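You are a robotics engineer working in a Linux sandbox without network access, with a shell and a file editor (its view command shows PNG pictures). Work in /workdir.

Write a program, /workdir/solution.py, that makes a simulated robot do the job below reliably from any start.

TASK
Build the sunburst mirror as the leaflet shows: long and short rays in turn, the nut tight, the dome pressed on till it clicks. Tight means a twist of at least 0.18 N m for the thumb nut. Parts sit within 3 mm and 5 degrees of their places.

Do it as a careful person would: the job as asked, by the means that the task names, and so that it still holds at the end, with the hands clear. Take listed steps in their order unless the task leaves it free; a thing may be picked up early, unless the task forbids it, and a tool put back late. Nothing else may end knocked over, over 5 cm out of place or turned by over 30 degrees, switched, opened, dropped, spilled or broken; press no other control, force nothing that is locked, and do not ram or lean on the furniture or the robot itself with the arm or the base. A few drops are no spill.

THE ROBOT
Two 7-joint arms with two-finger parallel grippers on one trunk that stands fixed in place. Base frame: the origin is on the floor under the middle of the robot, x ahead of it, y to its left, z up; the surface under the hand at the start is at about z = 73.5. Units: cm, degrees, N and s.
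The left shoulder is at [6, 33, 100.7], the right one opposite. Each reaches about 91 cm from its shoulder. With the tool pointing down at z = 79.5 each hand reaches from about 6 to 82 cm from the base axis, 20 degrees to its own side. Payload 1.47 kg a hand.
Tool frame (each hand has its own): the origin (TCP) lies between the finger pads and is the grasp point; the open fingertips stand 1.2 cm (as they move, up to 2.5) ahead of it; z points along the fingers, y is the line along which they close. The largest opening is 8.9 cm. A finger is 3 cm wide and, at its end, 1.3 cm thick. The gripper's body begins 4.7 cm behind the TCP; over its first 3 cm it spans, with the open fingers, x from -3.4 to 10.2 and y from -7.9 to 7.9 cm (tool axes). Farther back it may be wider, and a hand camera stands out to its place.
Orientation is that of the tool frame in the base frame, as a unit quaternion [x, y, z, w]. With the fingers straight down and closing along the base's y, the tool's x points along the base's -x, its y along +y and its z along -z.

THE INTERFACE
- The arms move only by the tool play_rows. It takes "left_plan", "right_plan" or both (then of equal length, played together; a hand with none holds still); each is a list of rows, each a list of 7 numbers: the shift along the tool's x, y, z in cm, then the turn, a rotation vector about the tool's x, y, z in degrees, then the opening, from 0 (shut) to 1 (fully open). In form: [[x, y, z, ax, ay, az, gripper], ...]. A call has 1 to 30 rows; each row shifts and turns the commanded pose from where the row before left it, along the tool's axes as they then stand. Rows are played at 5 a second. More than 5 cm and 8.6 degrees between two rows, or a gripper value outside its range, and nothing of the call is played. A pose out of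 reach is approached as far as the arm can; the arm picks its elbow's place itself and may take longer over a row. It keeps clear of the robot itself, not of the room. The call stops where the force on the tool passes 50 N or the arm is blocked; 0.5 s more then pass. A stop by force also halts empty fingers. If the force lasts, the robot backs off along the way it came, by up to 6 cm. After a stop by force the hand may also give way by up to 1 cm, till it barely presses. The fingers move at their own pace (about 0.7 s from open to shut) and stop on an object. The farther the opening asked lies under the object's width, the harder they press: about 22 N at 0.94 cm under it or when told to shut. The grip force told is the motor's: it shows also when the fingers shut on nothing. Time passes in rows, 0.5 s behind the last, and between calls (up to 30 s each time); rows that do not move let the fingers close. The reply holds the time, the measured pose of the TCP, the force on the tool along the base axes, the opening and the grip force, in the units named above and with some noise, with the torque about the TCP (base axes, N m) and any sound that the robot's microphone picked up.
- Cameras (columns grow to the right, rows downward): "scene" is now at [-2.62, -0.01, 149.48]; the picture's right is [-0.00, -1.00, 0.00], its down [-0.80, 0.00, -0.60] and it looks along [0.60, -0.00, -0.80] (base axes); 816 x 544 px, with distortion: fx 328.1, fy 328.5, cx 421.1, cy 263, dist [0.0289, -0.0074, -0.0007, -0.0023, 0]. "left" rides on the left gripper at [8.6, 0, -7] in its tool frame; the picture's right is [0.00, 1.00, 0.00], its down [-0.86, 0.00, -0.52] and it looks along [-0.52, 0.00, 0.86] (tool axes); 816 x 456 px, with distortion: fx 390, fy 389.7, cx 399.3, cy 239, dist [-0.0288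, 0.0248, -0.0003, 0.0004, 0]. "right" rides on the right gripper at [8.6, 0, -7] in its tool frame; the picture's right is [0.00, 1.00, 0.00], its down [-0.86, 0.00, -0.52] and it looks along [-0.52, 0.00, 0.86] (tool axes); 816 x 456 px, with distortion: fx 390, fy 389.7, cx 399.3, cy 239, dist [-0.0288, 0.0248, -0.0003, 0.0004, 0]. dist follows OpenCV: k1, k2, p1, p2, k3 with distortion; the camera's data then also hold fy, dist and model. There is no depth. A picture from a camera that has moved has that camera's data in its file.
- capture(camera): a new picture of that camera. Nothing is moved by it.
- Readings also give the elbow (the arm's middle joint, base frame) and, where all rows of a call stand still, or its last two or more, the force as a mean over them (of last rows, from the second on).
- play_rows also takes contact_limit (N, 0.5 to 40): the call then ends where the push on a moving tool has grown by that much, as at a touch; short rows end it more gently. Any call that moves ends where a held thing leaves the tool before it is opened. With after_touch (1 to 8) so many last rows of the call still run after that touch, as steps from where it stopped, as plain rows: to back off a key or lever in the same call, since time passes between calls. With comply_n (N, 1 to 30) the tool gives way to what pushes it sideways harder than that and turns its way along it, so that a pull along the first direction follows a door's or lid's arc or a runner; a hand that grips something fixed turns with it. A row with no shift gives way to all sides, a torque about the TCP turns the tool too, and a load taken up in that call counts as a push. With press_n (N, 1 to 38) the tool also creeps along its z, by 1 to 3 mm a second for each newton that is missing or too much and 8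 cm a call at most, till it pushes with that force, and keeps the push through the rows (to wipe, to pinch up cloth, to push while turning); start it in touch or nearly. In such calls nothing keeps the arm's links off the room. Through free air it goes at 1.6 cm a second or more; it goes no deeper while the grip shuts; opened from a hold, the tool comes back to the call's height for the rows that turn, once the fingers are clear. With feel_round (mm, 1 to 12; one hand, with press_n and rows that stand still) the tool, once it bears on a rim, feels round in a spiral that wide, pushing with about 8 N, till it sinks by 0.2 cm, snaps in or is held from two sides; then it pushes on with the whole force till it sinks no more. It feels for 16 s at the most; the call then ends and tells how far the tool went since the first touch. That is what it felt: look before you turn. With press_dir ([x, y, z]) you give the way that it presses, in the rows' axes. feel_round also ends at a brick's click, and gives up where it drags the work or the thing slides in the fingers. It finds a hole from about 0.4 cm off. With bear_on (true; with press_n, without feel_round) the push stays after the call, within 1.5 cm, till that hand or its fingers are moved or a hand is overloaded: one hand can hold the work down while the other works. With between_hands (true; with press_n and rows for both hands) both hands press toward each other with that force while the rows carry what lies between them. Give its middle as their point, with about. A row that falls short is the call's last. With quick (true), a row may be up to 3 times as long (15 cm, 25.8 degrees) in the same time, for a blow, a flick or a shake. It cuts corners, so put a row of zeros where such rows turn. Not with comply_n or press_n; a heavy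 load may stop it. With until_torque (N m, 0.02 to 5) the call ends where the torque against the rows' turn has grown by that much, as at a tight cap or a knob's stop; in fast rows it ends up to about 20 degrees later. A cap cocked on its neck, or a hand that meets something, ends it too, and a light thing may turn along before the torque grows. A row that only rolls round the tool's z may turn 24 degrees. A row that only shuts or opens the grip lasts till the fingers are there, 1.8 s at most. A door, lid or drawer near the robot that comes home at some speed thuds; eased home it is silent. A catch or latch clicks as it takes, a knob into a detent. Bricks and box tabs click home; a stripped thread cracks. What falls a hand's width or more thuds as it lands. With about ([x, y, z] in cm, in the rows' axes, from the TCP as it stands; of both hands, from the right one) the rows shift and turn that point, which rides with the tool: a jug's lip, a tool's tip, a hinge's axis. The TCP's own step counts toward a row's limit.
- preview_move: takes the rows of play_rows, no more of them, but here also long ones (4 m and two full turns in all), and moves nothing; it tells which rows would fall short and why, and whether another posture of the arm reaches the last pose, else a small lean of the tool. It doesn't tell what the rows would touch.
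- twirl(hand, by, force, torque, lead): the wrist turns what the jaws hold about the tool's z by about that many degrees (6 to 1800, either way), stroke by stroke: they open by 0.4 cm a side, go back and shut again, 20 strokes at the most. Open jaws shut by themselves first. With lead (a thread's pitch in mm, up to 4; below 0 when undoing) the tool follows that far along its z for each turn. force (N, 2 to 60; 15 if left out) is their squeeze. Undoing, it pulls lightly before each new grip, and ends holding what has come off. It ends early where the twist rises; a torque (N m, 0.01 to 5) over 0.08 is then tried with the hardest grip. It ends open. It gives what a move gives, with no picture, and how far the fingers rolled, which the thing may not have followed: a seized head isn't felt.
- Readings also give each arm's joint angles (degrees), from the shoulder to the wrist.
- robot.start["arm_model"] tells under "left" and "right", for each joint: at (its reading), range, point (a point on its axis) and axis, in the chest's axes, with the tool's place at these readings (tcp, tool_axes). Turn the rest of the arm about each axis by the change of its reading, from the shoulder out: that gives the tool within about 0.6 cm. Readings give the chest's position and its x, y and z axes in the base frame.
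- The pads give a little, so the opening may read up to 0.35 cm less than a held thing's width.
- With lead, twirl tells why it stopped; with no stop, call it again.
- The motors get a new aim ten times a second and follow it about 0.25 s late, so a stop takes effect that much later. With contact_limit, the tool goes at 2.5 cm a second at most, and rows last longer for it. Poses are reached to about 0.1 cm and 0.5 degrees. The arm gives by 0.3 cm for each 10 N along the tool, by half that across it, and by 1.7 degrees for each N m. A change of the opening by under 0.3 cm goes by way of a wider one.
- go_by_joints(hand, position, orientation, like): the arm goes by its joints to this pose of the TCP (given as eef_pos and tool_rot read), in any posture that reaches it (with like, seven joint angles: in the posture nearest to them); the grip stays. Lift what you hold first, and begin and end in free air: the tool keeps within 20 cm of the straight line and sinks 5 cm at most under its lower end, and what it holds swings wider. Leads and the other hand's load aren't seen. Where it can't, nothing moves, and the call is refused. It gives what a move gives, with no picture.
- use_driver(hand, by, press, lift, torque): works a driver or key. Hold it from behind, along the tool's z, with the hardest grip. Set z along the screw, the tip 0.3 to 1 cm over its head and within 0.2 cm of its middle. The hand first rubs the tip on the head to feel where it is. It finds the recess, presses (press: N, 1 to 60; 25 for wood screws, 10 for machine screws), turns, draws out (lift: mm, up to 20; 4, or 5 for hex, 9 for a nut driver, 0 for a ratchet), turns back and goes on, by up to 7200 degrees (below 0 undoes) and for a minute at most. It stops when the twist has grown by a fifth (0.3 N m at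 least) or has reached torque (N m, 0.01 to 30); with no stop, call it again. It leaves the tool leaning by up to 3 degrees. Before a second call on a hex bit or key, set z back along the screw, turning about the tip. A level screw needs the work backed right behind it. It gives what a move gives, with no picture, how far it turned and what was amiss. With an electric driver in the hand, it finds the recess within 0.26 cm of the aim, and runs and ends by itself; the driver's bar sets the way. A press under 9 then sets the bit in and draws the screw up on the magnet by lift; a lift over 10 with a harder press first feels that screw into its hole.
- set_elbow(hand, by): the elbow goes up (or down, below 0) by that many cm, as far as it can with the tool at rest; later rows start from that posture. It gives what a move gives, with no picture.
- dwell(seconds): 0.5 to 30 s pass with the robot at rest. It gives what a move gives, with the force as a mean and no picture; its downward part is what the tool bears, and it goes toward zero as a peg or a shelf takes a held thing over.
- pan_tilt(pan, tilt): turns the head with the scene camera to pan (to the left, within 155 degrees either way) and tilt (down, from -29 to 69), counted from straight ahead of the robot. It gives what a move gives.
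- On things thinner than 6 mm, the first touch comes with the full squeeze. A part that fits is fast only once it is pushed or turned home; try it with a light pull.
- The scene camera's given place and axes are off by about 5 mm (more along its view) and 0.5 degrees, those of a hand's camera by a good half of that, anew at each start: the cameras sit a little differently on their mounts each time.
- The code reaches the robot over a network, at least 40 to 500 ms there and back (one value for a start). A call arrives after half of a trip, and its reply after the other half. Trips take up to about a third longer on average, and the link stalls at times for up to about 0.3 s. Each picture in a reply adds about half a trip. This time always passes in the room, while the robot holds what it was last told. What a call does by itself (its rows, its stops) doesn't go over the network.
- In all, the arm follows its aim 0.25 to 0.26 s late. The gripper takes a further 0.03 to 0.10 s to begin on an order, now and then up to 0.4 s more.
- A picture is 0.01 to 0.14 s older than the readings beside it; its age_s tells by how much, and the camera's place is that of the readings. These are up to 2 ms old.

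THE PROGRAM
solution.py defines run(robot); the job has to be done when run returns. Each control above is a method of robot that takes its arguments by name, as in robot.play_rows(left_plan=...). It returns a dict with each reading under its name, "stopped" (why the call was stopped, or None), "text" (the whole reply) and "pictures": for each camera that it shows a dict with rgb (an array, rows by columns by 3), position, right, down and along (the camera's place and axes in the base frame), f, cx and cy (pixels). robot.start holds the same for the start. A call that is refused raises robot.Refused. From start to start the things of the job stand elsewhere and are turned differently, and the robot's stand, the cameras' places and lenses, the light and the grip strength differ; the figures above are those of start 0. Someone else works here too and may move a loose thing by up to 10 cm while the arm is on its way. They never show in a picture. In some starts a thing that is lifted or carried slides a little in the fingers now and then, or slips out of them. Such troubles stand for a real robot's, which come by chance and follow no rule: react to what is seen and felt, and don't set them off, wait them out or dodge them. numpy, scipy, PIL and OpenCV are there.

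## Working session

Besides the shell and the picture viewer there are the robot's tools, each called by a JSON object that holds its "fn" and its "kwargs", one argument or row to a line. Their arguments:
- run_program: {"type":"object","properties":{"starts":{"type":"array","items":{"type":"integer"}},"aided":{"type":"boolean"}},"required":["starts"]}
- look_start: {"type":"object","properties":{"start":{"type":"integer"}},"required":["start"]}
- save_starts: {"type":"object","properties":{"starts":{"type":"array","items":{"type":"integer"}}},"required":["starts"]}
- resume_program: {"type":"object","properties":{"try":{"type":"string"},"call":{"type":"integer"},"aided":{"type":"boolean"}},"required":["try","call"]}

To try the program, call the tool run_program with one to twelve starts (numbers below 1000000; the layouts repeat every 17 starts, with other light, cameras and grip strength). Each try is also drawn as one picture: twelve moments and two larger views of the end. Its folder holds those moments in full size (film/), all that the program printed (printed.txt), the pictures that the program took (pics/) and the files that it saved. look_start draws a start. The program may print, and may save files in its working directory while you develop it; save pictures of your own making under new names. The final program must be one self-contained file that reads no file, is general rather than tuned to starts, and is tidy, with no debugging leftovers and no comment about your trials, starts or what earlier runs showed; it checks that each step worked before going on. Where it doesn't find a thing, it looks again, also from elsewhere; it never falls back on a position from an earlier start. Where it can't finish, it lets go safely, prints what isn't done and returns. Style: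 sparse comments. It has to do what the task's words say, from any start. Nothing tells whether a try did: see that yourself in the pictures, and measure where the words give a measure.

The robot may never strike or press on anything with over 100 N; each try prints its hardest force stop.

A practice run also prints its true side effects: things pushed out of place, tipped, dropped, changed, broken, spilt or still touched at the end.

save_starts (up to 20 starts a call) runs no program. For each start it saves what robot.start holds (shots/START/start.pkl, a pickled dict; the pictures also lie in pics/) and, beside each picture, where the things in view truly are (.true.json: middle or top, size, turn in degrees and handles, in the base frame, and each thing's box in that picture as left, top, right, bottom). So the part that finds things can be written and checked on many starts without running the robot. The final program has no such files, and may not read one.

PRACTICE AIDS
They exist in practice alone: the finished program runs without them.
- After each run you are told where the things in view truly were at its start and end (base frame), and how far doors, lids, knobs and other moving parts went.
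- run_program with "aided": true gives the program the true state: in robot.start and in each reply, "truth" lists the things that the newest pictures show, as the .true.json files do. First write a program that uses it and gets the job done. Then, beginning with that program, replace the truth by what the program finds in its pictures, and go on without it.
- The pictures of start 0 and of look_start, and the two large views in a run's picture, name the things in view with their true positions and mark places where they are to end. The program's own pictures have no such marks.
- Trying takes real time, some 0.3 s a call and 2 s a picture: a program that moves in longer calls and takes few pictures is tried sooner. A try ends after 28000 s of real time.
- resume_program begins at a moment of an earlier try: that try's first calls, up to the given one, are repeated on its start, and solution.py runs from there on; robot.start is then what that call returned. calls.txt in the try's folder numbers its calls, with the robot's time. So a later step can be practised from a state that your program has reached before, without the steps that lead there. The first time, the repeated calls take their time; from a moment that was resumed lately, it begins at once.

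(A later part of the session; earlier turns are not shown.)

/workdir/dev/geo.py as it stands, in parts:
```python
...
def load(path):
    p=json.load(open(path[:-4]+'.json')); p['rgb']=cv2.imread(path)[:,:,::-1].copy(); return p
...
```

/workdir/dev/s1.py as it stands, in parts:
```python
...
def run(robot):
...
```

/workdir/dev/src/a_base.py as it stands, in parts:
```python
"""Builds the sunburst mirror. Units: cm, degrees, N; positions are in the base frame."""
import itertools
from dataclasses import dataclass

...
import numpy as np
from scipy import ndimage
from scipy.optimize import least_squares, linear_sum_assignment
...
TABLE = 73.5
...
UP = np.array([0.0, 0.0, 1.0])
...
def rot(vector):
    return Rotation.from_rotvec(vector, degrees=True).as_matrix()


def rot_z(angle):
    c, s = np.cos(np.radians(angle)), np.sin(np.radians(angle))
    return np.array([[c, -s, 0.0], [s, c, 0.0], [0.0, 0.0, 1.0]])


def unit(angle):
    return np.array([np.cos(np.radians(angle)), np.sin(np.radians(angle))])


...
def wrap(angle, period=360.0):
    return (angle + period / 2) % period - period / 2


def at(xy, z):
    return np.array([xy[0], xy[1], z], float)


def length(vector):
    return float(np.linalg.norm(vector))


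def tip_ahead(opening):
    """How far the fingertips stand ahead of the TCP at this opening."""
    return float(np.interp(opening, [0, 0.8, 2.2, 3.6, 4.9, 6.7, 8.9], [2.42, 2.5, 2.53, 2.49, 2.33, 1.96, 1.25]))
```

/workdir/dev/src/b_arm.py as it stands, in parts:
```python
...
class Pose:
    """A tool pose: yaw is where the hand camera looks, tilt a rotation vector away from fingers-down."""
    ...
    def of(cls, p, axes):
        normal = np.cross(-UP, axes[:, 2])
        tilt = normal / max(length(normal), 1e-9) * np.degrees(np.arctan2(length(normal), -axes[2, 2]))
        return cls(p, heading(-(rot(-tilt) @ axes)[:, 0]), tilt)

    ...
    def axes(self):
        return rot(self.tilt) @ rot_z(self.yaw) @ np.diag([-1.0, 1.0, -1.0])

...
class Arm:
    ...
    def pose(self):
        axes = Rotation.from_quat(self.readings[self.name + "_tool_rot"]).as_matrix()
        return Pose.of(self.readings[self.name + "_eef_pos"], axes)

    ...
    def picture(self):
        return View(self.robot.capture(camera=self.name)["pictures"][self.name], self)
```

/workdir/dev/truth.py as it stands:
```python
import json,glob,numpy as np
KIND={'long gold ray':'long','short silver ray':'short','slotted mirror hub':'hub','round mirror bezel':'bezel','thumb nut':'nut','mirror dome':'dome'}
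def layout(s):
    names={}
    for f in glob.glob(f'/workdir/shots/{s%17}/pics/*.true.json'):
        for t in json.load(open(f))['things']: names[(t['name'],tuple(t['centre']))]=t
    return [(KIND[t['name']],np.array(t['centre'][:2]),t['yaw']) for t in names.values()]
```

View /workdir/tmp/a.png

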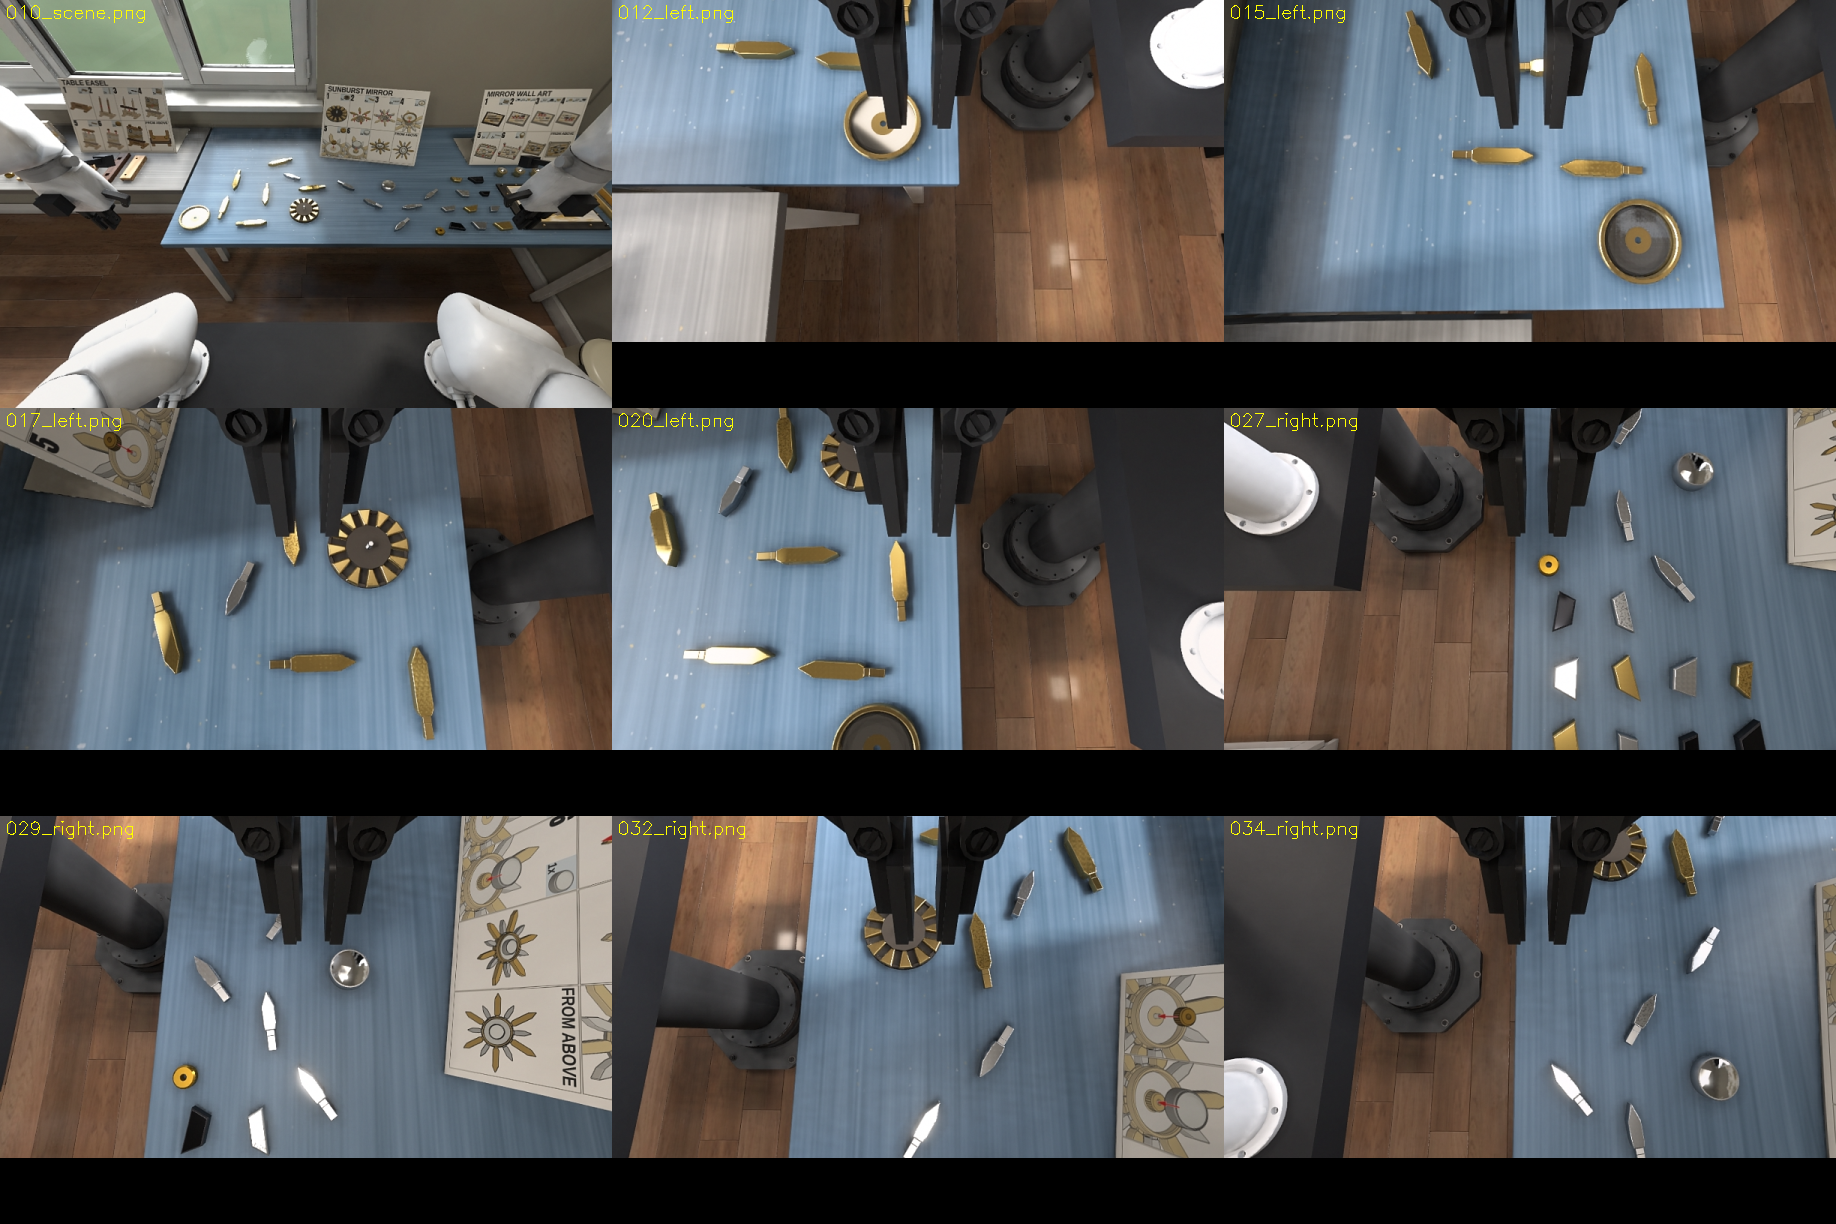

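{"fn": "run_program", "kwargs": {
  "starts": [9,10,11,12,13,14,15,16],
  "aided": true
}}

```text
start 9: the program ran to its end; ended at 52 s after 28 calls; force stops 0; side effects: none; picture: runs/018_start9/film.png
truly, at the start (base frame, cm): slotted mirror hub middle [59.8, 19.4, 74.9], turned 8.0 degrees; long gold ray middle [50.6, 33.5, 74.2], turned -168.0 degrees; short silver ray middle [51.6, 8.6, 74.2], turned 159.0 degrees; long gold ray middle [53.0, 41.2, 74.2], turned -20.0 degrees; short silver ray middle [45.0, -8.2, 74.2], turned -27.0 degrees; long gold ray middle [66.9, 44.9, 74.2], turned 136.0 degrees; short silver ray middle [56.1, -25.1, 74.2], turned -79.0 degrees; long gold ray middle [71.4, 35.4, 74.2], turned 12.0 degrees; short silver ray middle [57.6, -13.9, 74.2], turned -179.0 degrees; long gold ray middle [84.3, 40.4, 74.2], turned -72.0 degrees; short silver ray middle [69.8, 8.4, 74.2], turned -74.0 degrees; long gold ray middle [78.9, 17.3, 74.2], turned -89.0 degrees; short silver ray middle [65.8, -20.2, 74.2], turned -157.0 degrees; round mirror bezel middle [57.9, 57.3, 74.2], turned 169.0 degrees; thumb nut middle [55.9, -8.9, 74.1], turned -69.0 degrees; mirror dome middle [54.7, -2.2, 74.6], turned 8.0 degrees
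truly, at the end (base frame, cm): slotted mirror hub middle [59.8, 19.4, 74.9], turned 8.0 degrees; long gold ray middle [50.6, 33.5, 74.2], turned -168.0 degrees; short silver ray middle [51.6, 8.6, 74.2], turned 159.0 degrees; long gold ray middle [53.0, 41.2, 74.2], turned -20.0 degrees; short silver ray middle [45.0, -8.2, 74.2], turned -27.0 degrees; long gold ray middle [66.9, 44.9, 74.2], turned 136.0 degrees; short silver ray middle [56.1, -25.1, 74.2], turned -79.0 degrees; long gold ray middle [71.4, 35.4, 74.2], turned 12.0 degrees; short silver ray middle [57.6, -13.9, 74.2], turned -179.0 degrees; long gold ray middle [84.3, 40.4, 74.2], turned -72.0 degrees; short silver ray middle [69.8, 8.4, 74.2], turned -74.0 degrees; long gold ray middle [78.9, 17.3, 74.2], turned -89.0 degrees; short silver ray middle [65.8, -20.2, 74.2], turned -157.0 degrees; round mirror bezel middle [57.9, 57.3, 74.2], turned 169.0 degrees; thumb nut middle [55.9, -8.9, 74.1], turned -69.0 degrees; mirror dome middle [54.7, -2.2, 74.6], turned 8.0 degrees

start 10: the program ran to its end; ended at 47 s after 28 calls; force stops 0; side effects: none; picture: runs/018_start10/film.png
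truly, at the start (base frame, cm): slotted mirror hub middle [55.2, 1.1, 74.9], turned 76.0 degrees; long gold ray middle [37.6, 7.7, 74.2], turned -107.0 degrees; short silver ray middle [44.3, -18.6, 74.2], turned -46.0 degrees; long gold ray middle [49.1, 22.8, 74.2], turned -5.0 degrees; short silver ray middle [36.7, -45.5, 74.2], turned 33.0 degrees; long gold ray middle [43.1, 27.2, 74.2], turned 2.0 degrees; short silver ray middle [38.9, -28.7, 74.2], turned -92.0 degrees; long gold ray middle [76.4, 11.3, 74.2], turned -89.0 degrees; short silver ray middle [58.1, -24.0, 74.2], turned 32.0 degrees; long gold ray middle [49.3, 13.4, 74.2], turned 3.0 degrees; short silver ray middle [54.4, -15.5, 74.2], turned 43.0 degrees; long gold ray middle [38.3, 37.4, 74.2], turned -122.0 degrees; short silver ray middle [55.3, -45.7, 74.2], turned -36.0 degrees; round mirror bezel middle [50.8, 37.8, 74.2], turned -29.0 degrees; thumb nut middle [62.9, -10.2, 74.1], turned -23.0 degrees; mirror dome middle [48.6, -35.4, 74.6], turned -156.0 degrees
truly, at the end (base frame, cm): slotted mirror hub middle [55.2, 1.1, 74.9], turned 76.0 degrees; long gold ray middle [37.6, 7.7, 74.2], turned -107.0 degrees; short silver ray middle [44.3, -18.6, 74.2], turned -46.0 degrees; long gold ray middle [49.1, 22.8, 74.2], turned -5.0 degrees; short silver ray middle [36.7, -45.5, 74.2], turned 33.0 degrees; long gold ray middle [43.1, 27.2, 74.2], turned 2.0 degrees; short silver ray middle [38.9, -28.7, 74.2], turned -92.0 degrees; long gold ray middle [76.4, 11.3, 74.2], turned -89.0 degrees; short silver ray middle [58.1, -24.0, 74.2], turned 32.0 degrees; long gold ray middle [49.3, 13.4, 74.2], turned 3.0 degrees; short silver ray middle [54.4, -15.5, 74.2], turned 43.0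 degrees; long gold ray middle [38.3, 37.4, 74.2], turned -122.0 degrees; short silver ray middle [55.3, -45.7, 74.2], turned -36.0 degrees; round mirror bezel middle [50.8, 37.8, 74.2], turned -29.0 degrees; thumb nut middle [62.9, -10.2, 74.1], turned -23.0 degrees; mirror dome middle [48.6, -35.4, 74.6], turned -156.0 degrees

start 11: the program ran to its end; ended at 55 s after 28 calls; force stops 0; side effects: none; picture: runs/018_start11/film.png
truly, at the start (base frame, cm): slotted mirror hub middle [42.5, 7.8, 74.9], turned -108.0 degrees; long gold ray middle [52.9, 44.2, 74.2], turned 95.0 degrees; short silver ray middle [44.6, -27.7, 74.2], turned 73.0 degrees; long gold ray middle [54.9, 20.2, 74.2], turned -24.0 degrees; short silver ray middle [57.9, -16.9, 74.2], turned -27.0 degrees; long gold ray middle [53.6, 2.7, 74.2], turned 77.0 degrees; short silver ray middle [39.5, -20.6, 74.2], turned -177.0 degrees; long gold ray middle [41.3, 27.3, 74.2], turned 68.0 degrees; short silver ray middle [40.9, -7.2, 74.2], turned 151.0 degrees; long gold ray middle [67.4, 26.7, 74.2], turned 45.0 degrees; short silver ray middle [60.2, -37.3, 74.2], turned -56.0 degrees; long gold ray middle [62.7, 46.7, 74.2], turned -102.0 degrees; short silver ray middle [36.8, -29.4, 74.2], turned -48.0 degrees; round mirror bezel middle [40.7, 41.6, 74.2], turned 159.0 degrees; thumb nut middle [64.1, -27.4, 74.1], turned 122.0 degrees; mirror dome middle [61.9, 7.6, 74.6], turned -82.0 degrees
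truly, at the end (base frame, cm): slotted mirror hub middle [42.5, 7.8, 74.9], turned -108.0 degrees; long gold ray middle [52.9, 44.2, 74.2], turned 95.0 degrees; short silver ray middle [44.6, -27.7, 74.2], turned 73.0 degrees; long gold ray middle [54.9, 20.2, 74.2], turned -24.0 degrees; short silver ray middle [57.9, -16.9, 74.2], turned -27.0 degrees; long gold ray middle [53.6, 2.7, 74.2], turned 77.0 degrees; short silver ray middle [39.5, -20.6, 74.2], turned -177.0 degrees; long gold ray middle [41.3, 27.3, 74.2], turned 68.0 degrees; short silver ray middle [40.9, -7.2, 74.2], turned 151.0 degrees; long gold ray middle [67.4, 26.7, 74.2], turned 45.0 degrees; short silver ray middle [60.2, -37.3, 74.2], turned -56.0 degrees; long gold ray middle [62.7, 46.7, 74.2], turned -102.0 degrees; short silver ray middle [36.8, -29.4, 74.2], turned -48.0 degrees; round mirror bezel middle [40.7, 41.6, 74.2], turned 159.0 degrees; thumb nut middle [64.1, -27.4, 74.1], turned 122.0 degrees; mirror dome middle [61.9, 7.6, 74.6], turned -82.0 degrees

start 12: the program ran to its end; ended at 50 s after 28 calls; force stops 0; side effects: none; picture: runs/018_start12/film.png
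truly, at the start (base frame, cm): slotted mirror hub middle [50.9, 9.5, 74.9], turned -88.0 degrees; long gold ray middle [47.9, 21.1, 74.2], turned -26.0 degrees; short silver ray middle [55.4, 0.6, 74.2], turned -5.0 degrees; long gold ray middle [41.5, 8.2, 74.2], turned -83.0 degrees; short silver ray middle [44.3, -5.3, 74.2], turned 7.0 degrees; long gold ray middle [44.5, 30.5, 74.2], turned -164.0 degrees; short silver ray middle [64.2, -3.1, 74.2], turned 98.0 degrees; long gold ray middle [70.0, 24.7, 74.2], turned 119.0 degrees; short silver ray middle [53.6, -20.1, 74.2], turned -87.0 degrees; long gold ray middle [60.5, 27.2, 74.2], turned 129.0 degrees; short silver ray middle [62.0, 12.0, 74.2], turned 93.0 degrees; long gold ray middle [69.3, 37.7, 74.2], turned -79.0 degrees; short silver ray middle [61.6, -13.2, 74.2], turned -93.0 degrees; round mirror bezel middle [49.5, 43.0, 74.2], turned 23.0 degrees; thumb nut middle [64.1, -25.5, 74.1], turned -129.0 degrees; mirror dome middle [48.1, -29.4, 74.6], turned -67.0 degrees
truly, at the end (base frame, cm): slotted mirror hub middle [50.9, 9.5, 74.9], turned -88.0 degrees; long gold ray middle [47.9, 21.1, 74.2], turned -26.0 degrees; short silver ray middle [55.4, 0.6, 74.2], turned -5.0 degrees; long gold ray middle [41.5, 8.2, 74.2], turned -83.0 degrees; short silver ray middle [44.3, -5.3, 74.2], turned 7.0 degrees; long gold ray middle [44.5, 30.5, 74.2], turned -164.0 degrees; short silver ray middle [64.2, -3.1, 74.2], turned 98.0 degrees; long gold ray middle [70.0, 24.7, 74.2], turned 119.0 degrees; short silver ray middle [53.6, -20.1, 74.2], turned -87.0 degrees; long gold ray middle [60.5, 27.2, 74.2], turned 129.0 degrees; short silver ray middle [62.0, 12.0, 74.2], turned 93.0 degrees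; long gold ray middle [69.3, 37.7, 74.2], turned -79.0 degrees; short silver ray middle [61.6, -13.2, 74.2], turned -93.0 degrees; round mirror bezel middle [49.5, 43.0, 74.2], turned 23.0 degrees; thumb nut middle [64.1, -25.5, 74.1], turned -129.0 degrees; mirror dome middle [48.1, -29.4, 74.6], turned -67.0 degrees

start 13: the program ran to its end; ended at 48 s after 28 calls; force stops 0; side effects: none; picture: runs/018_start13/film.png
truly, at the start (base frame, cm): slotted mirror hub middle [58.1, 3.8, 74.9], turned 127.0 degrees; long gold ray middle [49.9, 21.8, 74.2], turned 129.0 degrees; short silver ray middle [50.8, -26.1, 74.2], turned -57.0 degrees; long gold ray middle [44.3, 34.5, 74.2], turned -170.0 degrees; short silver ray middle [44.9, 9.4, 74.2], turned 97.0 degrees; long gold ray middle [50.0, 43.1, 74.2], turned -173.0 degrees; short silver ray middle [43.0, -36.8, 74.2], turned 166.0 degrees; long gold ray middle [60.8, 20.9, 74.2], turned 129.0 degrees; short silver ray middle [59.7, -32.8, 74.2], turned 150.0 degrees; long gold ray middle [69.1, 31.2, 74.2], turned 29.0 degrees; short silver ray middle [62.5, -11.9, 74.2], turned 81.0 degrees; long gold ray middle [69.0, 11.5, 74.2], turned -96.0 degrees; short silver ray middle [49.9, -8.3, 74.2], turned 12.0 degrees; round mirror bezel middle [67.1, 48.6, 74.2], turned -71.0 degrees; thumb nut middle [41.7, -20.0, 74.1], turned -3.0 degrees; mirror dome middle [56.8, -15.6, 74.6], turned -92.0 degrees
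truly, at the end (base frame, cm): slotted mirror hub middle [58.1, 3.8, 74.9], turned 127.0 degrees; long gold ray middle [49.9, 21.8, 74.2], turned 129.0 degrees; short silver ray middle [50.8, -26.1, 74.2], turned -57.0 degrees; long gold ray middle [44.3, 34.5, 74.2], turned -170.0 degrees; short silver ray middle [44.9, 9.4, 74.2], turned 97.0 degrees; long gold ray middle [50.0, 43.1, 74.2], turned -173.0 degrees; short silver ray middle [43.0, -36.8, 74.2], turned 166.0 degrees; long gold ray middle [60.8, 20.9, 74.2], turned 129.0 degrees; short silver ray middle [59.7, -32.8, 74.2], turned 150.0 degrees; long gold ray middle [69.1, 31.2, 74.2], turned 29.0 degrees; short silver ray middle [62.5, -11.9, 74.2], turned 81.0 degrees; long gold ray middle [69.0, 11.5, 74.2], turned -96.0 degrees; short silver ray middle [49.9, -8.3, 74.2], turned 12.0 degrees; round mirror bezel middle [67.1, 48.6, 74.2], turned -71.0 degrees; thumb nut middle [41.7, -20.0, 74.1], turned -3.0 degrees; mirror dome middle [56.8, -15.6, 74.6], turned -92.0 degrees

start 14: the program ran to its end; ended at 54 s after 28 calls; force stops 0; side effects: none; picture: runs/018_start14/film.png
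truly, at the start (base frame, cm): slotted mirror hub middle [36.7, 9.8, 74.9], turned -12.0 degrees; long gold ray middle [38.5, 26.5, 74.2], turned -140.0 degrees; short silver ray middle [38.4, -3.1, 74.2], turned 20.0 degrees; long gold ray middle [60.2, 14.5, 74.2], turned 25.0 degrees; short silver ray middle [39.5, -16.8, 74.2], turned 85.0 degrees; long gold ray middle [29.7, 33.2, 74.2], turned 91.0 degrees; short silver ray middle [55.9, -6.9, 74.2], turned -15.0 degrees; long gold ray middle [49.0, 16.7, 74.2], turned -73.0 degrees; short silver ray middle [49.9, 7.8, 74.2], turned -16.0 degrees; long gold ray middle [67.6, 36.0, 74.2], turned 174.0 degrees; short silver ray middle [58.0, -29.1, 74.2], turned 36.0 degrees; long gold ray middle [64.3, 25.2, 74.2], turned 87.0 degrees; short silver ray middle [43.8, -28.8, 74.2], turned 160.0 degrees; round mirror bezel middle [39.0, 46.0, 74.2], turned 91.0 degrees; thumb nut middle [47.2, -1.5, 74.1], turned -59.0 degrees; mirror dome middle [32.5, -18.6, 74.6], turned -4.0 degrees
truly, at the end (base frame, cm): slotted mirror hub middle [36.7, 9.8, 74.9], turned -12.0 degrees; long gold ray middle [38.5, 26.5, 74.2], turned -140.0 degrees; short silver ray middle [38.4, -3.1, 74.2], turned 20.0 degrees; long gold ray middle [60.2, 14.5, 74.2], turned 25.0 degrees; short silver ray middle [39.5, -16.8, 74.2], turned 85.0 degrees; long gold ray middle [29.7, 33.2, 74.2], turned 91.0 degrees; short silver ray middle [55.9, -6.9, 74.2], turned -15.0 degrees; long gold ray middle [49.0, 16.7, 74.2], turned -73.0 degrees; short silver ray middle [49.9, 7.8, 74.2], turned -16.0 degrees; long gold ray middle [67.6, 36.0, 74.2], turned 174.0 degrees; short silver ray middle [58.0, -29.1, 74.2], turned 36.0 degrees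; long gold ray middle [64.3, 25.2, 74.2], turned 87.0 degrees; short silver ray middle [43.8, -28.8, 74.2], turned 160.0 degrees; round mirror bezel middle [39.0, 46.0, 74.2], turned 91.0 degrees; thumb nut middle [47.2, -1.5, 74.1], turned -59.0 degrees; mirror dome middle [32.5, -18.6, 74.6], turned -4.0 degrees

start 15: the program ran to its end; ended at 48 s after 28 calls; force stops 0; side effects: none; picture: runs/018_start15/film.png
truly, at the start (base frame, cm): slotted mirror hub middle [56.0, 1.8, 74.9], turned 166.0 degrees; long gold ray middle [53.9, 17.4, 74.2], turned -45.0 degrees; short silver ray middle [39.2, -7.0, 74.2], turned -82.0 degrees; long gold ray middle [48.9, 25.9, 74.2], turned -10.0 degrees; short silver ray middle [68.5, -33.0, 74.2], turned 37.0 degrees; long gold ray middle [47.9, 50.1, 74.2], turned -48.0 degrees; short silver ray middle [52.7, -15.4, 74.2], turned -109.0 degrees; long gold ray middle [72.2, 14.1, 74.2], turned -95.0 degrees; short silver ray middle [63.4, -24.3, 74.2], turned 75.0 degrees; long gold ray middle [46.1, 33.5, 74.2], turned 156.0 degrees; short silver ray middle [67.2, -7.1, 74.2], turned 91.0 degrees; long gold ray middle [42.6, 9.9, 74.2], turned 46.0 degrees; short silver ray middle [46.0, -25.4, 74.2], turned -87.0 degrees; round mirror bezel middle [65.8, 40.5, 74.2], turned -43.0 degrees; thumb nut middle [56.2, -32.3, 74.1], turned -167.0 degrees; mirror dome middle [49.1, -34.7, 74.6], turned 150.0 degrees
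truly, at the end (base frame, cm): slotted mirror hub middle [56.0, 1.8, 74.9], turned 166.0 degrees; long gold ray middle [53.9, 17.4, 74.2], turned -45.0 degrees; short silver ray middle [39.2, -7.0, 74.2], turned -82.0 degrees; long gold ray middle [48.9, 25.9, 74.2], turned -10.0 degrees; short silver ray middle [68.5, -33.0, 74.2], turned 37.0 degrees; long gold ray middle [47.9, 50.1, 74.2], turned -48.0 degrees; short silver ray middle [52.7, -15.4, 74.2], turned -109.0 degrees; long gold ray middle [72.2, 14.1, 74.2], turned -95.0 degrees; short silver ray middle [63.4, -24.3, 74.2], turned 75.0 degrees; long gold ray middle [46.1, 33.5, 74.2], turned 156.0 degrees; short silver ray middle [67.2, -7.1, 74.2], turned 91.0 degrees; long gold ray middle [42.6, 9.9, 74.2], turned 46.0 degrees; short silver ray middle [46.0, -25.4, 74.2], turned -87.0 degrees; round mirror bezel middle [65.8, 40.5, 74.2], turned -43.0 degrees; thumb nut middle [56.2, -32.3, 74.1], turned -167.0 degrees; mirror dome middle [49.1, -34.7, 74.6], turned 150.0 degrees

start 16: the program ran to its end; ended at 52 s after 28 calls; force stops 0; side effects: none; picture: runs/018_start16/film.png
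truly, at the start (base frame, cm): slotted mirror hub middle [51.9, 9.5, 74.9], turned -6.0 degrees; long gold ray middle [48.4, 26.1, 74.2], turned -168.0 degrees; short silver ray middle [57.8, -12.1, 74.2], turned 150.0 degrees; long gold ray middle [62.6, 27.6, 74.2], turned -5.0 degrees; short silver ray middle [66.9, -7.4, 74.2], turned -75.0 degrees; long gold ray middle [41.4, 11.7, 74.2], turned 86.0 degrees; short silver ray middle [41.9, -1.8, 74.2], turned 105.0 degrees; long gold ray middle [67.2, 13.4, 74.2], turned 49.0 degrees; short silver ray middle [48.0, -39.6, 74.2], turned -94.0 degrees; long gold ray middle [69.7, 5.2, 74.2], turned 174.0 degrees; short silver ray middle [65.1, -34.3, 74.2], turned -65.0 degrees; long gold ray middle [53.5, 38.9, 74.2], turned -135.0 degrees; short silver ray middle [55.9, -23.0, 74.2], turned -179.0 degrees; round mirror bezel middle [68.7, 42.1, 74.2], turned -5.0 degrees; thumb nut middle [48.8, -3.2, 74.1], turned -141.0 degrees; mirror dome middle [48.8, -29.4, 74.6], turned -66.0 degrees
truly, at the end (base frame, cm): slotted mirror hub middle [51.9, 9.5, 74.9], turned -6.0 degrees; long gold ray middle [48.4, 26.1, 74.2], turned -168.0 degrees; short silver ray middle [57.8, -12.1, 74.2], turned 150.0 degrees; long gold ray middle [62.6, 27.6, 74.2], turned -5.0 degrees; short silver ray middle [66.9, -7.4, 74.2], turned -75.0 degrees; long gold ray middle [41.4, 11.7, 74.2], turned 86.0 degrees; short silver ray middle [41.9, -1.8, 74.2], turned 105.0 degrees; long gold ray middle [67.2, 13.4, 74.2], turned 49.0 degrees; short silver ray middle [48.0, -39.6, 74.2], turned -94.0 degrees; long gold ray middle [69.7, 5.2, 74.2], turned 174.0 degrees; short silver ray middle [65.1, -34.3, 74.2], turned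 -65.0 degrees; long gold ray middle [53.5, 38.9, 74.2], turned -135.0 degrees; short silver ray middle [55.9, -23.0, 74.2], turned -179.0 degrees; round mirror bezel middle [68.7, 42.1, 74.2], turned -5.0 degrees; thumb nut middle [48.8, -3.2, 74.1], turned -141.0 degrees; mirror dome middle [48.8, -29.4, 74.6], turned -66.0 degrees
```

```bash
cd /workdir && cat > dev/src/c_parts.py <<'E'


# ---------------------------------------------------------------- parts

RAYS = ("long", "short")
NEEDED = {"hub": 1, "long": 6, "short": 6, "bezel": 1, "nut": 1, "dome": 1}
HEIGHT = {"hub": 2.8, "long": 1.4, "short": 1.4, "bezel": 1.4, "nut": 1.2, "dome": 2.3}
RADIUS = {"hub": 5.55, "bezel": 5.25, "nut": 1.5, "dome": 2.75}
# A ray's place is the point where it is gripped; its profile is (along, half width) from there.
PROFILE = {"long": np.array([(0, 0.49), (2.65, 0.49), (2.65, 0.7), (3.4, 1.05), (8.9, 1.05), (10.85, 0.08)]) - (5.3, 0),
           "short": np.array([(0, 0.49), (2.65, 0.49), (2.65, 0.7), (3.45, 0.83), (5.8, 0.83), (7.75, 0.08)]) - (5.3, 0)}
SEAT_RADIUS = 8.375               # from the stud to the place of a seated ray
SEAT_HEIGHT = {"bezel": 1.35, "nut": 1.7, "dome": 1.8}


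def ring(radius, count):
    return radius * unit(np.arange(count) * 360 / count).T


def circle_edges(radius, z, count):
    """Edges are rows of a point, its outward normal and whether the inside is known to be the brighter side."""
    return np.array([[*radius * n, z, *n, 0, 0] for n in ring(1, count)])


def ray_edges(kind):
    rows = [[PROFILE[kind][0, 0], y, 1.4, -1, 0, 0, 0] for y in np.linspace(-0.3, 0.3, 6)]
    for a, b in zip(PROFILE[kind], PROFILE[kind][1:]):
        count = int(length(b - a) / 0.25)
        along = (b - a) / length(b - a)
        for t, side in itertools.product(range(count), (1, -1)):
            x, y = a + (t + 0.5) / count * (b - a)
            rows.append([x, side * y, 1.4 if y < 0.5 else 1.3, -along[1], side * along[0], 0, 0])
    return np.array(rows)


def moved(edges, p, axes):
    return np.hstack([edges[:, :3] @ axes.T + p, edges[:, 3:6] @ axes.T, edges[:, 6:]])


EDGES = {"long": ray_edges("long"), "short": ray_edges("short"),
         "bezel": np.vstack([circle_edges(5.25, 1.28, 72), circle_edges(1.6, 0.35, 24), circle_edges(0.42, 0.35, 12)]),
         "nut": np.vstack([circle_edges(1.27, 1.2, 32), circle_edges(0.42, 1.2, 24)]),
         "dome": circle_edges(2.62, 1.9, 56),
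         "slot": np.array([[r, side * 0.54, 1.1, 0, -side, 0, 1] for r in np.linspace(3.4, 5.1, 7) for side in (1, -1)]),
         "wedge": np.array([[5.5, y, 1.1, 1, 0, 0, 1] for y in np.linspace(-0.55, 0.55, 5)])}


@dataclass(eq=False)
class Part:
    kind: str
    xy: np.ndarray
    yaw: float = 0.0
    z: float = TABLE
    score: float = 0.0
    slots: dict = field(default_factory=dict)      # of the hub: the kind of ray in each filled slot
    stack: list = field(default_factory=list)      # of the hub: what is on its stud

    def seat(self, kind, slot=None):
        """A part of this kind in its place on the hub."""
        if kind not in RAYS:
            return Part(kind, self.xy, self.yaw, self.z + SEAT_HEIGHT[kind])
        yaw = self.yaw + 30 * slot
        return Part(kind, self.xy + SEAT_RADIUS * unit(yaw), yaw, self.z)

    def pieces(self):
        return [self] + [self.seat(kind, slot) for slot, kind in self.slots.items()] + [self.seat(k) for k in self.stack]

    def own_edges(self):
        if self.kind != "hub":
            return EDGES[self.kind]
        origin, edges = np.zeros(3), []
        for slot, kind in self.slots.items():
            blade = EDGES[kind][EDGES[kind][:, 0] > -2.2][::3]
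            edges.append(moved(blade, at(SEAT_RADIUS * unit(30 * slot), 0), rot_z(30 * slot)))
        if self.stack:
            return np.vstack(edges + [moved(circle_edges(5.25, 1.28, 144), SEAT_HEIGHT["bezel"] * UP, np.eye(3))])
        edges += [moved(EDGES["wedge"], origin, rot_z(30 * slot + 15)) for slot in range(12)]
        edges += [moved(EDGES["slot"], origin, rot_z(30 * slot)) for slot in range(12) if slot not in self.slots]
        return np.vstack(edges)

    def edges(self):
        return moved(self.own_edges(), at(self.xy, self.z), rot_z(self.yaw))

    def outline(self):
        if self.kind not in RAYS:
            return self.xy + ring(RADIUS[self.kind], 32)
        half = PROFILE[self.kind]
        return self.xy + np.vstack([half, half[::-1] * (1, -1)]) @ rot_z(self.yaw)[:2, :2].T

    def distance(self, points):
        """From points to the outline; below zero inside."""
        offset = np.asarray(points)[..., :2] - self.xy
        if self.kind not in RAYS:
            return np.linalg.norm(offset, axis=-1) - RADIUS[self.kind]
        x, y = offset @ unit(self.yaw), abs(offset @ unit(self.yaw + 90))
        along, width = PROFILE[self.kind].T
        beyond, beside = np.maximum(along[0] - x, x - along[-1]), y - np.interp(x, along, width)
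        return np.hypot(np.maximum(beyond, 0), np.maximum(beside, 0)) + np.minimum(np.maximum(beyond, beside), 0)
E
sed -i 's/^from dataclasses import dataclass$/from dataclasses import dataclass, field, replace/' dev/src/a_base.py
cat > dev/src/d_vision.py <<'E'


# ---------------------------------------------------------------- vision

SCALE = 5                         # pixels per cm in a view from straight above


def sample(image, uv, outside=0):
    flat = uv.reshape(-1, uv.shape[-2], 2).astype(np.float32)
    values = cv2.remap(image, flat, None, cv2.INTER_LINEAR, borderValue=outside)
    return values.reshape(uv.shape[:-1] + image.shape[2:])


def finger_corners(gap, side):
    """Corners of a finger and its linkage in the tool frame."""
    tip = tip_ahead(gap)
    levels = ((tip, 0.0, 1.4), (tip - 4.6, 0.0, 2.3), (tip - 6.5, 0.0, 4.2))
    return np.array([[x, side * (gap / 2 + y), z] for z, *ys in levels for y in ys for x in (-1.6, 1.6)])


class View:
    """A picture and the place of its camera."""

    def __init__(self, picture, arm=None):
        self.picture, self.arm = picture, arm
        self.log = np.log(picture["rgb"].astype(np.float32) + 10)
        self.blue = cv2.GaussianBlur(self.log[..., 2] - self.log[..., 0], (0, 0), 1.0)
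        self.table_blue = max(float(np.percentile(self.blue, 90)), 0.3)
        self.open = np.zeros(self.blue.shape, np.uint8)
        self.open[4:-4, 4:-4] = 1
        self.remount(arm.mount if arm else np.zeros(6))
        if arm:
            self.pose = arm.pose
            for side in (1, -1):
                self.paint(self.open, finger_corners(arm.opening, side) @ self.pose.axes.T + self.pose.p, 0)

    def remount(self, mount):
        u, _, v = np.linalg.svd(np.array([self.picture[axis] for axis in ("right", "down", "along")], float))
        self.position = np.array(self.picture["position"]) + mount[:3] @ u @ v
        self.axes = rot(mount[3:]) @ u @ v

    def project(self, points):
        q = (points - self.position) @ self.axes.T
        x, y = (np.clip(q[..., i] / np.maximum(q[..., 2], 0.1), -1.6, 1.6) for i in (0, 1))
        k1, k2, p1, p2, k3 = self.picture["dist"]
        r2 = x * x + y * y
        radial = 1 + r2 * (k1 + r2 * (k2 + r2 * k3))
        u = x * radial + 2 * p1 * x * y + p2 * (r2 + 2 * x * x)
        v = y * radial + 2 * p2 * x * y + p1 * (r2 + 2 * y * y)
        return np.stack([self.picture["f"] * u + self.picture["cx"], self.picture["fy"] * v + self.picture["cy"]], -1)

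    def paint(self, image, points, value):
        cv2.fillConvexPoly(image, cv2.convexHull(np.round(self.project(points)).astype(np.int32)), value)

    def shows(self, points):
        return sample(self.open, self.project(points)) > 0

    def measure(self, edges, reach):
        """The strongest edge within some pixels of each model edge: its place, its normal and whether it is there."""
        points, normals = edges[:, :3], edges[:, 3:6]
        uv = self.project(points)
        tangent = self.project(points + 0.01 * np.cross(normals, UP)) - uv
        tangent /= np.maximum(np.linalg.norm(tangent, axis=1, keepdims=True), 1e-9)
        normal = tangent[:, ::-1] * (1, -1)
        normal *= np.sign(((self.project(points + 0.01 * normals) - uv) * normal).sum(1, keepdims=True))
        steps = np.arange(-reach - 1, reach + 1.01, 0.25)
        line = uv[:, None] + steps[:, None] * normal[:, None]
        profile = np.mean([sample(self.log, line + aside * tangent[:, None]) for aside in (-1.5, 0, 1.5)], 0)
        jump = profile[:, :-8] - profile[:, 8:]
        jump = np.where(edges[:, 6:] > 0, jump[..., 0], np.linalg.norm(jump, axis=-1))
        best = np.clip(jump.argmax(1), 1, jump.shape[1] - 2)
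        a, b, c = (jump[np.arange(len(best)), best + i] for i in (-1, 0, 1))
        offset = steps[4 + best] + 0.25 * np.clip(0.5 * (a - c) / np.minimum(a - 2 * b + c, -1e-6), -1, 1)
        return uv + offset[:, None] * normal, normal, (b > 0.15) & (sample(self.open, line) > 0).all(1)

    def misfit(self, edges, measured):
        uv, normal, found = measured
        return ((self.project(edges[:, :3]) - uv) * normal).sum(1)[found]

    def fit(self, part, reaches=(7, 5, 3)):
        """The part moved onto its edges in the picture, scored by the share of the visible edges that agree."""
        own = part.own_edges()
        turns = part.kind in RAYS or part.kind == "hub"

        def edges(x):
            return moved(own, at(x, part.z), rot_z(x[2] if turns else part.yaw))

        x, start = np.append(part.xy, part.yaw), np.append(part.xy, part.yaw)
        for reach in reaches:
            measured = self.measure(edges(x), reach)
            x = least_squares(lambda x: np.append(self.misfit(edges(x), measured), 0.05 * (x - start)), x,
                              loss="cauchy", f_scale=0.7).x
        visible = max(self.shows(edges(x)[:, :3]).sum(), 0.35 * len(own))
        agreeing = (abs(self.misfit(edges(x), measured)) < 1.2).sum()
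        return replace(part, xy=x[:2], yaw=x[2], score=float(agreeing / visible))

    def from_above(self, centre, radius, z):
        """Maps of edge direction and of what isn't table, as seen from straight above."""
        steps = (np.arange(4 * int(radius * SCALE)) + 0.5) / (2 * SCALE) - int(radius * SCALE) / SCALE
        x, y = np.meshgrid(centre[0] + steps, centre[1] + steps)
        uv = self.project(np.stack([x, y, np.full_like(x, z)], -1))
        log, seen = (cv2.resize(sample(image, uv), None, fx=0.5, fy=0.5, interpolation=cv2.INTER_AREA)
                     for image in (self.log, self.open.astype(np.float32)))
        seen = cv2.erode(seen, np.ones((3, 3))) > 0.99
        dx, dy = cv2.Scharr(log, -1, 1, 0) / 16, cv2.Scharr(log, -1, 0, 1) / 16
        xx, yy, xy = (dx * dx).sum(-1), (dy * dy).sum(-1), (dx * dy).sum(-1)
        blue = log[..., 2] - log[..., 0]
        table = np.clip(cv2.dilate(cv2.blur(blue * seen, (5, 5)), np.ones((21, 21))), 0.45 * self.table_blue, self.table_blue)
        thing = np.clip(2.5 - 3 * blue / table, 0, 1)
        maps = np.dstack([(xx - yy) / (xx + yy + 0.1), 2 * xy / (xx + yy + 0.1), thing - 0.5]) * seen[..., None]
        return maps.astype(np.float32), centre - (int(radius * SCALE) - 0.5) / SCALE

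    def search(self, model, maps, corner, least):
        """Places where a part like the model may lie, best first."""
        period = 360 if model.kind in RAYS or 0 < len(model.slots) else 30 if model.kind == "hub" else 5
        yaws = model.yaw + np.arange(0, period, 5)
        stencils = [stencil(replace(model, xy=np.zeros(2), yaw=yaw)) for yaw in yaws]
        pad = len(stencils[0]) // 2
        padded = cv2.copyMakeBorder(maps, pad, pad, pad, pad, cv2.BORDER_CONSTANT)
        scores = np.array([cv2.matchTemplate(padded, s, cv2.TM_CCORR) for s in stencils])
        best = scores.max(0)
        rows, columns = np.nonzero((best > least) & (best == cv2.dilate(best, np.ones((9, 9)))))
        found = [replace(model, xy=corner + np.array([c, r]) / SCALE, yaw=yaws[scores[:, r, c].argmax()], score=float(best[r, c]))
                 for r, c in zip(rows, columns)]
        return sorted(found, key=lambda part: -part.score)


def stencil(part):
    """What the maps of a view from above hold where this part lies, weighted so that a match sums to about one."""
    pieces = part.pieces()
    half = int(SCALE * (max(np.linalg.norm(piece.outline(), axis=1).max() for piece in pieces) + 1.6)) + 1
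    steps = np.arange(-half, half + 1) / SCALE
    distance = np.min([piece.distance(np.dstack(np.meshgrid(steps, steps))) for piece in pieces], 0)
    inside, around = distance < -0.1, (distance > 0.6) & (distance < 1.5)
    edges = part.edges()
    doubled = 2 * np.arctan2(edges[:, 4], edges[:, 3])
    image = np.zeros(distance.shape + (2,))
    columns, rows = np.round(edges[:, :2].T * SCALE).astype(int) + half
    np.add.at(image, (rows, columns), np.column_stack([np.cos(doubled), np.sin(doubled)]) / len(edges))
    return 0.5 * np.dstack([image, inside / inside.sum() - around / around.sum()]).astype(np.float32)
E
cat > dev/off.py <<'E'
"""offline helpers"""
import sys,glob,json,time,pickle,os
sys.path.insert(0,'/workdir/dev')
import numpy as np, cv2
np.set_printoptions(suppress=True,precision=2,linewidth=200)
src=''.join(open(f).read() for f in sorted(glob.glob('/workdir/dev/src/*.py')))
open('/workdir/tmp/sol.py','w').write(src); sys.path.insert(0,'/workdir/tmp')
from sol import *
from geo import load
from truth import layout
class FakeArm:
    def __init__(s,p,opening=1.0,mount=None):
        A=np.array([p['right'],p['down'],p['along']],float); u,_,v=np.linalg.svd(A); A=u@v
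        a=np.radians(31.2); C=np.array([[0,1,0],[-np.cos(a),0,-np.sin(a)],[-np.sin(a),0,np.cos(a)]])
        R=A.T@C; s.pose=Pose.of(np.array(p['position'])-R@[8.6,0,-7],R); s.opening=opening; s.mount=np.zeros(6) if mount is None else mount
def view(f,opening=1.0,mount=None):
    p=load(f); v=View(p,None if 'scene' in f else FakeArm(p,opening,mount)); v.file=f; return v
def survey(s):
    d=f"/workdir/runs/{'017' if s<9 else '018'}_start{s}/pics"
    return [view(f) for f in sorted(glob.glob(d+'/*.png')) if '000_' not in f]
def true_parts(s):
    out=[]
    for k,xy,yaw in layout(s):
        if k in RAYS: xy=xy-unit(yaw)*(PROFILE[k][0,0]+PROFILE[k][-1,0])/2
        out.append(Part(k,xy,yaw))
    return out
def draw(v,parts,col=(0,255,0),im=None,label=True):
    if im is None:
        im=v.picture['rgb'][:,:,::-1].copy(); im[v.open==0]=im[v.open==0]//2+np.array([0,0,60],np.uint8)
    for p in parts:
        for u in v.project(p.edges()[:,:3]): 
            if abs(u).max()<2000: cv2.circle(im,(int(round(u[0])),int(round(u[1]))),0,col,-1)
        u=v.project(at(p.xy,p.z))
        if label and abs(u).max()<2000: cv2.putText(im,f'{p.kind} {p.score:.2f}',(int(u[0]),int(u[1])),0,.45,(0,0,255),1)
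    return im
E
cat > dev/t_det.py <<'E'
from off import *
R=[]
for s in map(int,sys.argv[1:]):
    T=true_parts(s); t0=time.time()
    for v in survey(s)[1:]:
        c=v.position[:2]+v.axes[2,:2]*38
        maps,corner=v.from_above(c,34,TABLE+1.3)
        for k in NEEDED:
            for p in v.search(Part(k,np.zeros(2)),maps,corner,.45)[:12]:
                f=v.fit(p,(4,3))
                ok=any(t.kind==k and length(t.xy-f.xy)<1.3 and (k not in RAYS or abs(wrap(t.yaw-f.yaw))<12) for t in T)
                near=min(T,key=lambda t:t.distance(f.xy))
                R.append((s,v.file,k,ok,p.score,f.score,f.xy,f.yaw,near.kind if near.distance(f.xy)<1 else '-',min((length(t.xy-f.xy),i) for i,t in enumerate(T) if t.kind==k)[1]))
    print(s,time.time()-t0,flush=True)
pickle.dump(R,open(f'/workdir/tmp/det{sys.argv[1]}.pkl','wb'))
E
cd dev && (python3 t_det.py 0 1 2 3 4 5 6 7 8 & python3 t_det.py 9 10 11 12 13 14 15 16; wait)
```

```text
0 93.37285685539246
9 96.14758610725403
1 90.70253658294678
10 89.7990653514862
2 91.36941409111023
11 94.53535604476929
3 87.98361301422119
12 88.26287794113159
4 90.38311243057251
13 88.81759524345398
5 89.21881675720215
14 90.7096757888794
Still running in the background as job /tmp/bash_jobs.1000/33950a4ae607 (pid 2739).
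```

```bash
cd /workdir/dev && kill -- -$(cat /tmp/bash_jobs.1000/33950a4ae607/pid); cat > t_prof.py <<'E'
from off import *
import cProfile,pstats
v=survey(1)[3]
def go():
    c=v.position[:2]+v.axes[2,:2]*38
    maps,corner=v.from_above(c,34,TABLE+1.3)
    cv2.imwrite('../tmp/a.png',np.hstack([np.clip(128+128*maps[...,i]*(2 if i==2 else 1),0,255) for i in range(3)]))
    for k in NEEDED:
        for p in v.search(Part(k,np.zeros(2)),maps,corner,.45)[:12]:
            f=v.fit(p,(4,3)); print(k,round(p.score,2),round(f.score,2),f.xy,end=' | ')
        print()
cProfile.run('go()','/tmp/p'); pstats.Stats('/tmp/p').sort_stats('tottime').print_stats(5)
E
python3 t_prof.py | cut -c1-420
```

```text
hub 0.61 0.77 [55.4   4.65] | 
long 0.86 0.98 [82.39 16.1 ] | long 0.81 0.89 [49.13 23.68] | long 0.81 0.92 [63.14 20.07] | long 0.53 0.46 [72.68 10.93] | long 0.52 0.48 [71.75  8.86] | 
short 0.82 0.98 [73.46 11.84] | short 0.69 0.42 [72.37  9.11] | short 0.67 0.77 [82.64 16.18] | short 0.64 0.52 [59.86 20.08] | short 0.64 0.52 [63.15 19.85] | short 0.63 0.45 [81.08 19.02] | short 0.6 0.58 [49.16 23.71] | short 0.59 0.5 [49.3  20.36] | short 0.58 0.39 [65.83 20.15] | short 0.56 0.42 [83.3  13.84] | short 0.55 0.59 [49.03 25.22] | 

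nut 0.5 0.3 [80.88 19.28] | nut 0.5 0.39 [49.6  20.16] | nut 0.47 0.2 [60.1  19.97] | nut 0.47 0.23 [64.59 20.24] | nut 0.47 0.47 [65.42  5.37] | 

Mon Dec 21 09:01:41 2026    /tmp/p

         362386 function calls (361785 primitive calls) in 11.065 seconds

   Ordered by: internal time
   List reduced from 313 to 5 due to restriction <5>

   ncalls  tottime  percall  cumtime  percall filename:lineno(function)
      153    9.399    0.061    9.399    0.061 {matchTemplate}
     2255    0.237    0.000    0.396    0.000 /workdir/tmp/sol.py:338(project)
    10439    0.084    0.000    0.085    0.000 {built-in method numpy.array}
     7955    0.079    0.000    0.079    0.000 {method 'reduce' of 'numpy.ufunc' objects}
     2487    0.072    0.000    0.136    0.000 /workdir/tmp/sol.py:234(moved)

[ WARN:0@1.301] global loadsave.cpp:1063 imwrite_ Unsupported depth image for selected encoder is fallbacked to CV_8U.
```

```bash
cd /workdir/dev && python3 - <<'E'
s=open('src/d_vision.py').read()
old=s[s.index("        stencils = [stencil("):s.index("        best = scores.max(0)")]
new='''        stencils = [stencil(replace(model, xy=np.zeros(2), yaw=yaw)) for yaw in yaws]
        half = max(len(s) for s in stencils) // 2
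        size = [fft.next_fast_len(len(maps) + half, True)] * 2
        spectrum = fft.rfft2(maps.transpose(2, 0, 1), size)
        scores = [fft.irfft2((spectrum * fft.rfft2(s.transpose(2, 0, 1), size).conj()).sum(0), size) for s in stencils]
        scores = np.array([np.roll(score, len(s) // 2, (0, 1))[:len(maps), :len(maps)] for score, s in zip(scores, stencils)])
'''
s=s.replace(old,new)
open('src/d_vision.py','w').write(s)
E
sed -i 's/^from scipy import ndimage$/from scipy import fft, ndimage/' src/a_base.py; python3 t_prof.py | cut -c1-220 | tail -18; sed -i 's/\.45)\[:12\]/.5)[:8]/' t_det.py;  (python3 t_det.py 0 1 2 3 4 5 6 7 8 & python3 t_det.py 9 10 11 12 13 14 15 16; wait) | tail -2
```

```text
nut 0.5 0.3 [80.88 19.28] | nut 0.5 0.39 [49.6  20.16] | nut 0.47 0.2 [60.1  19.97] | nut 0.47 0.23 [64.59 20.24] | nut 0.47 0.47 [65.42  5.37] | 

Mon Dec 21 09:02:07 2026    /tmp/p

         380932 function calls (380315 primitive calls) in 2.331 seconds

   Ordered by: internal time
   List reduced from 343 to 5 due to restriction <5>

   ncalls  tottime  percall  cumtime  percall filename:lineno(function)
      159    0.481    0.003    0.481    0.003 {built-in method scipy.fft._pocketfft.pypocketfft.r2c}
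     2255    0.191    0.000    0.328    0.000 /workdir/tmp/sol.py:338(project)
      153    0.182    0.001    0.182    0.001 {built-in method scipy.fft._pocketfft.pypocketfft.c2r}
     8108    0.104    0.000    0.104    0.000 {method 'reduce' of 'numpy.ufunc' objects}
      403    0.067    0.000    0.067    0.000 {method 'conj' of 'numpy.ndarray' objects}


7 17.23408603668213
8 17.061713933944702[ WARN:0@0.966] global loadsave.cpp:1063 imwrite_ Unsupported depth image for selected encoder is fallbacked to CV_8U.
```

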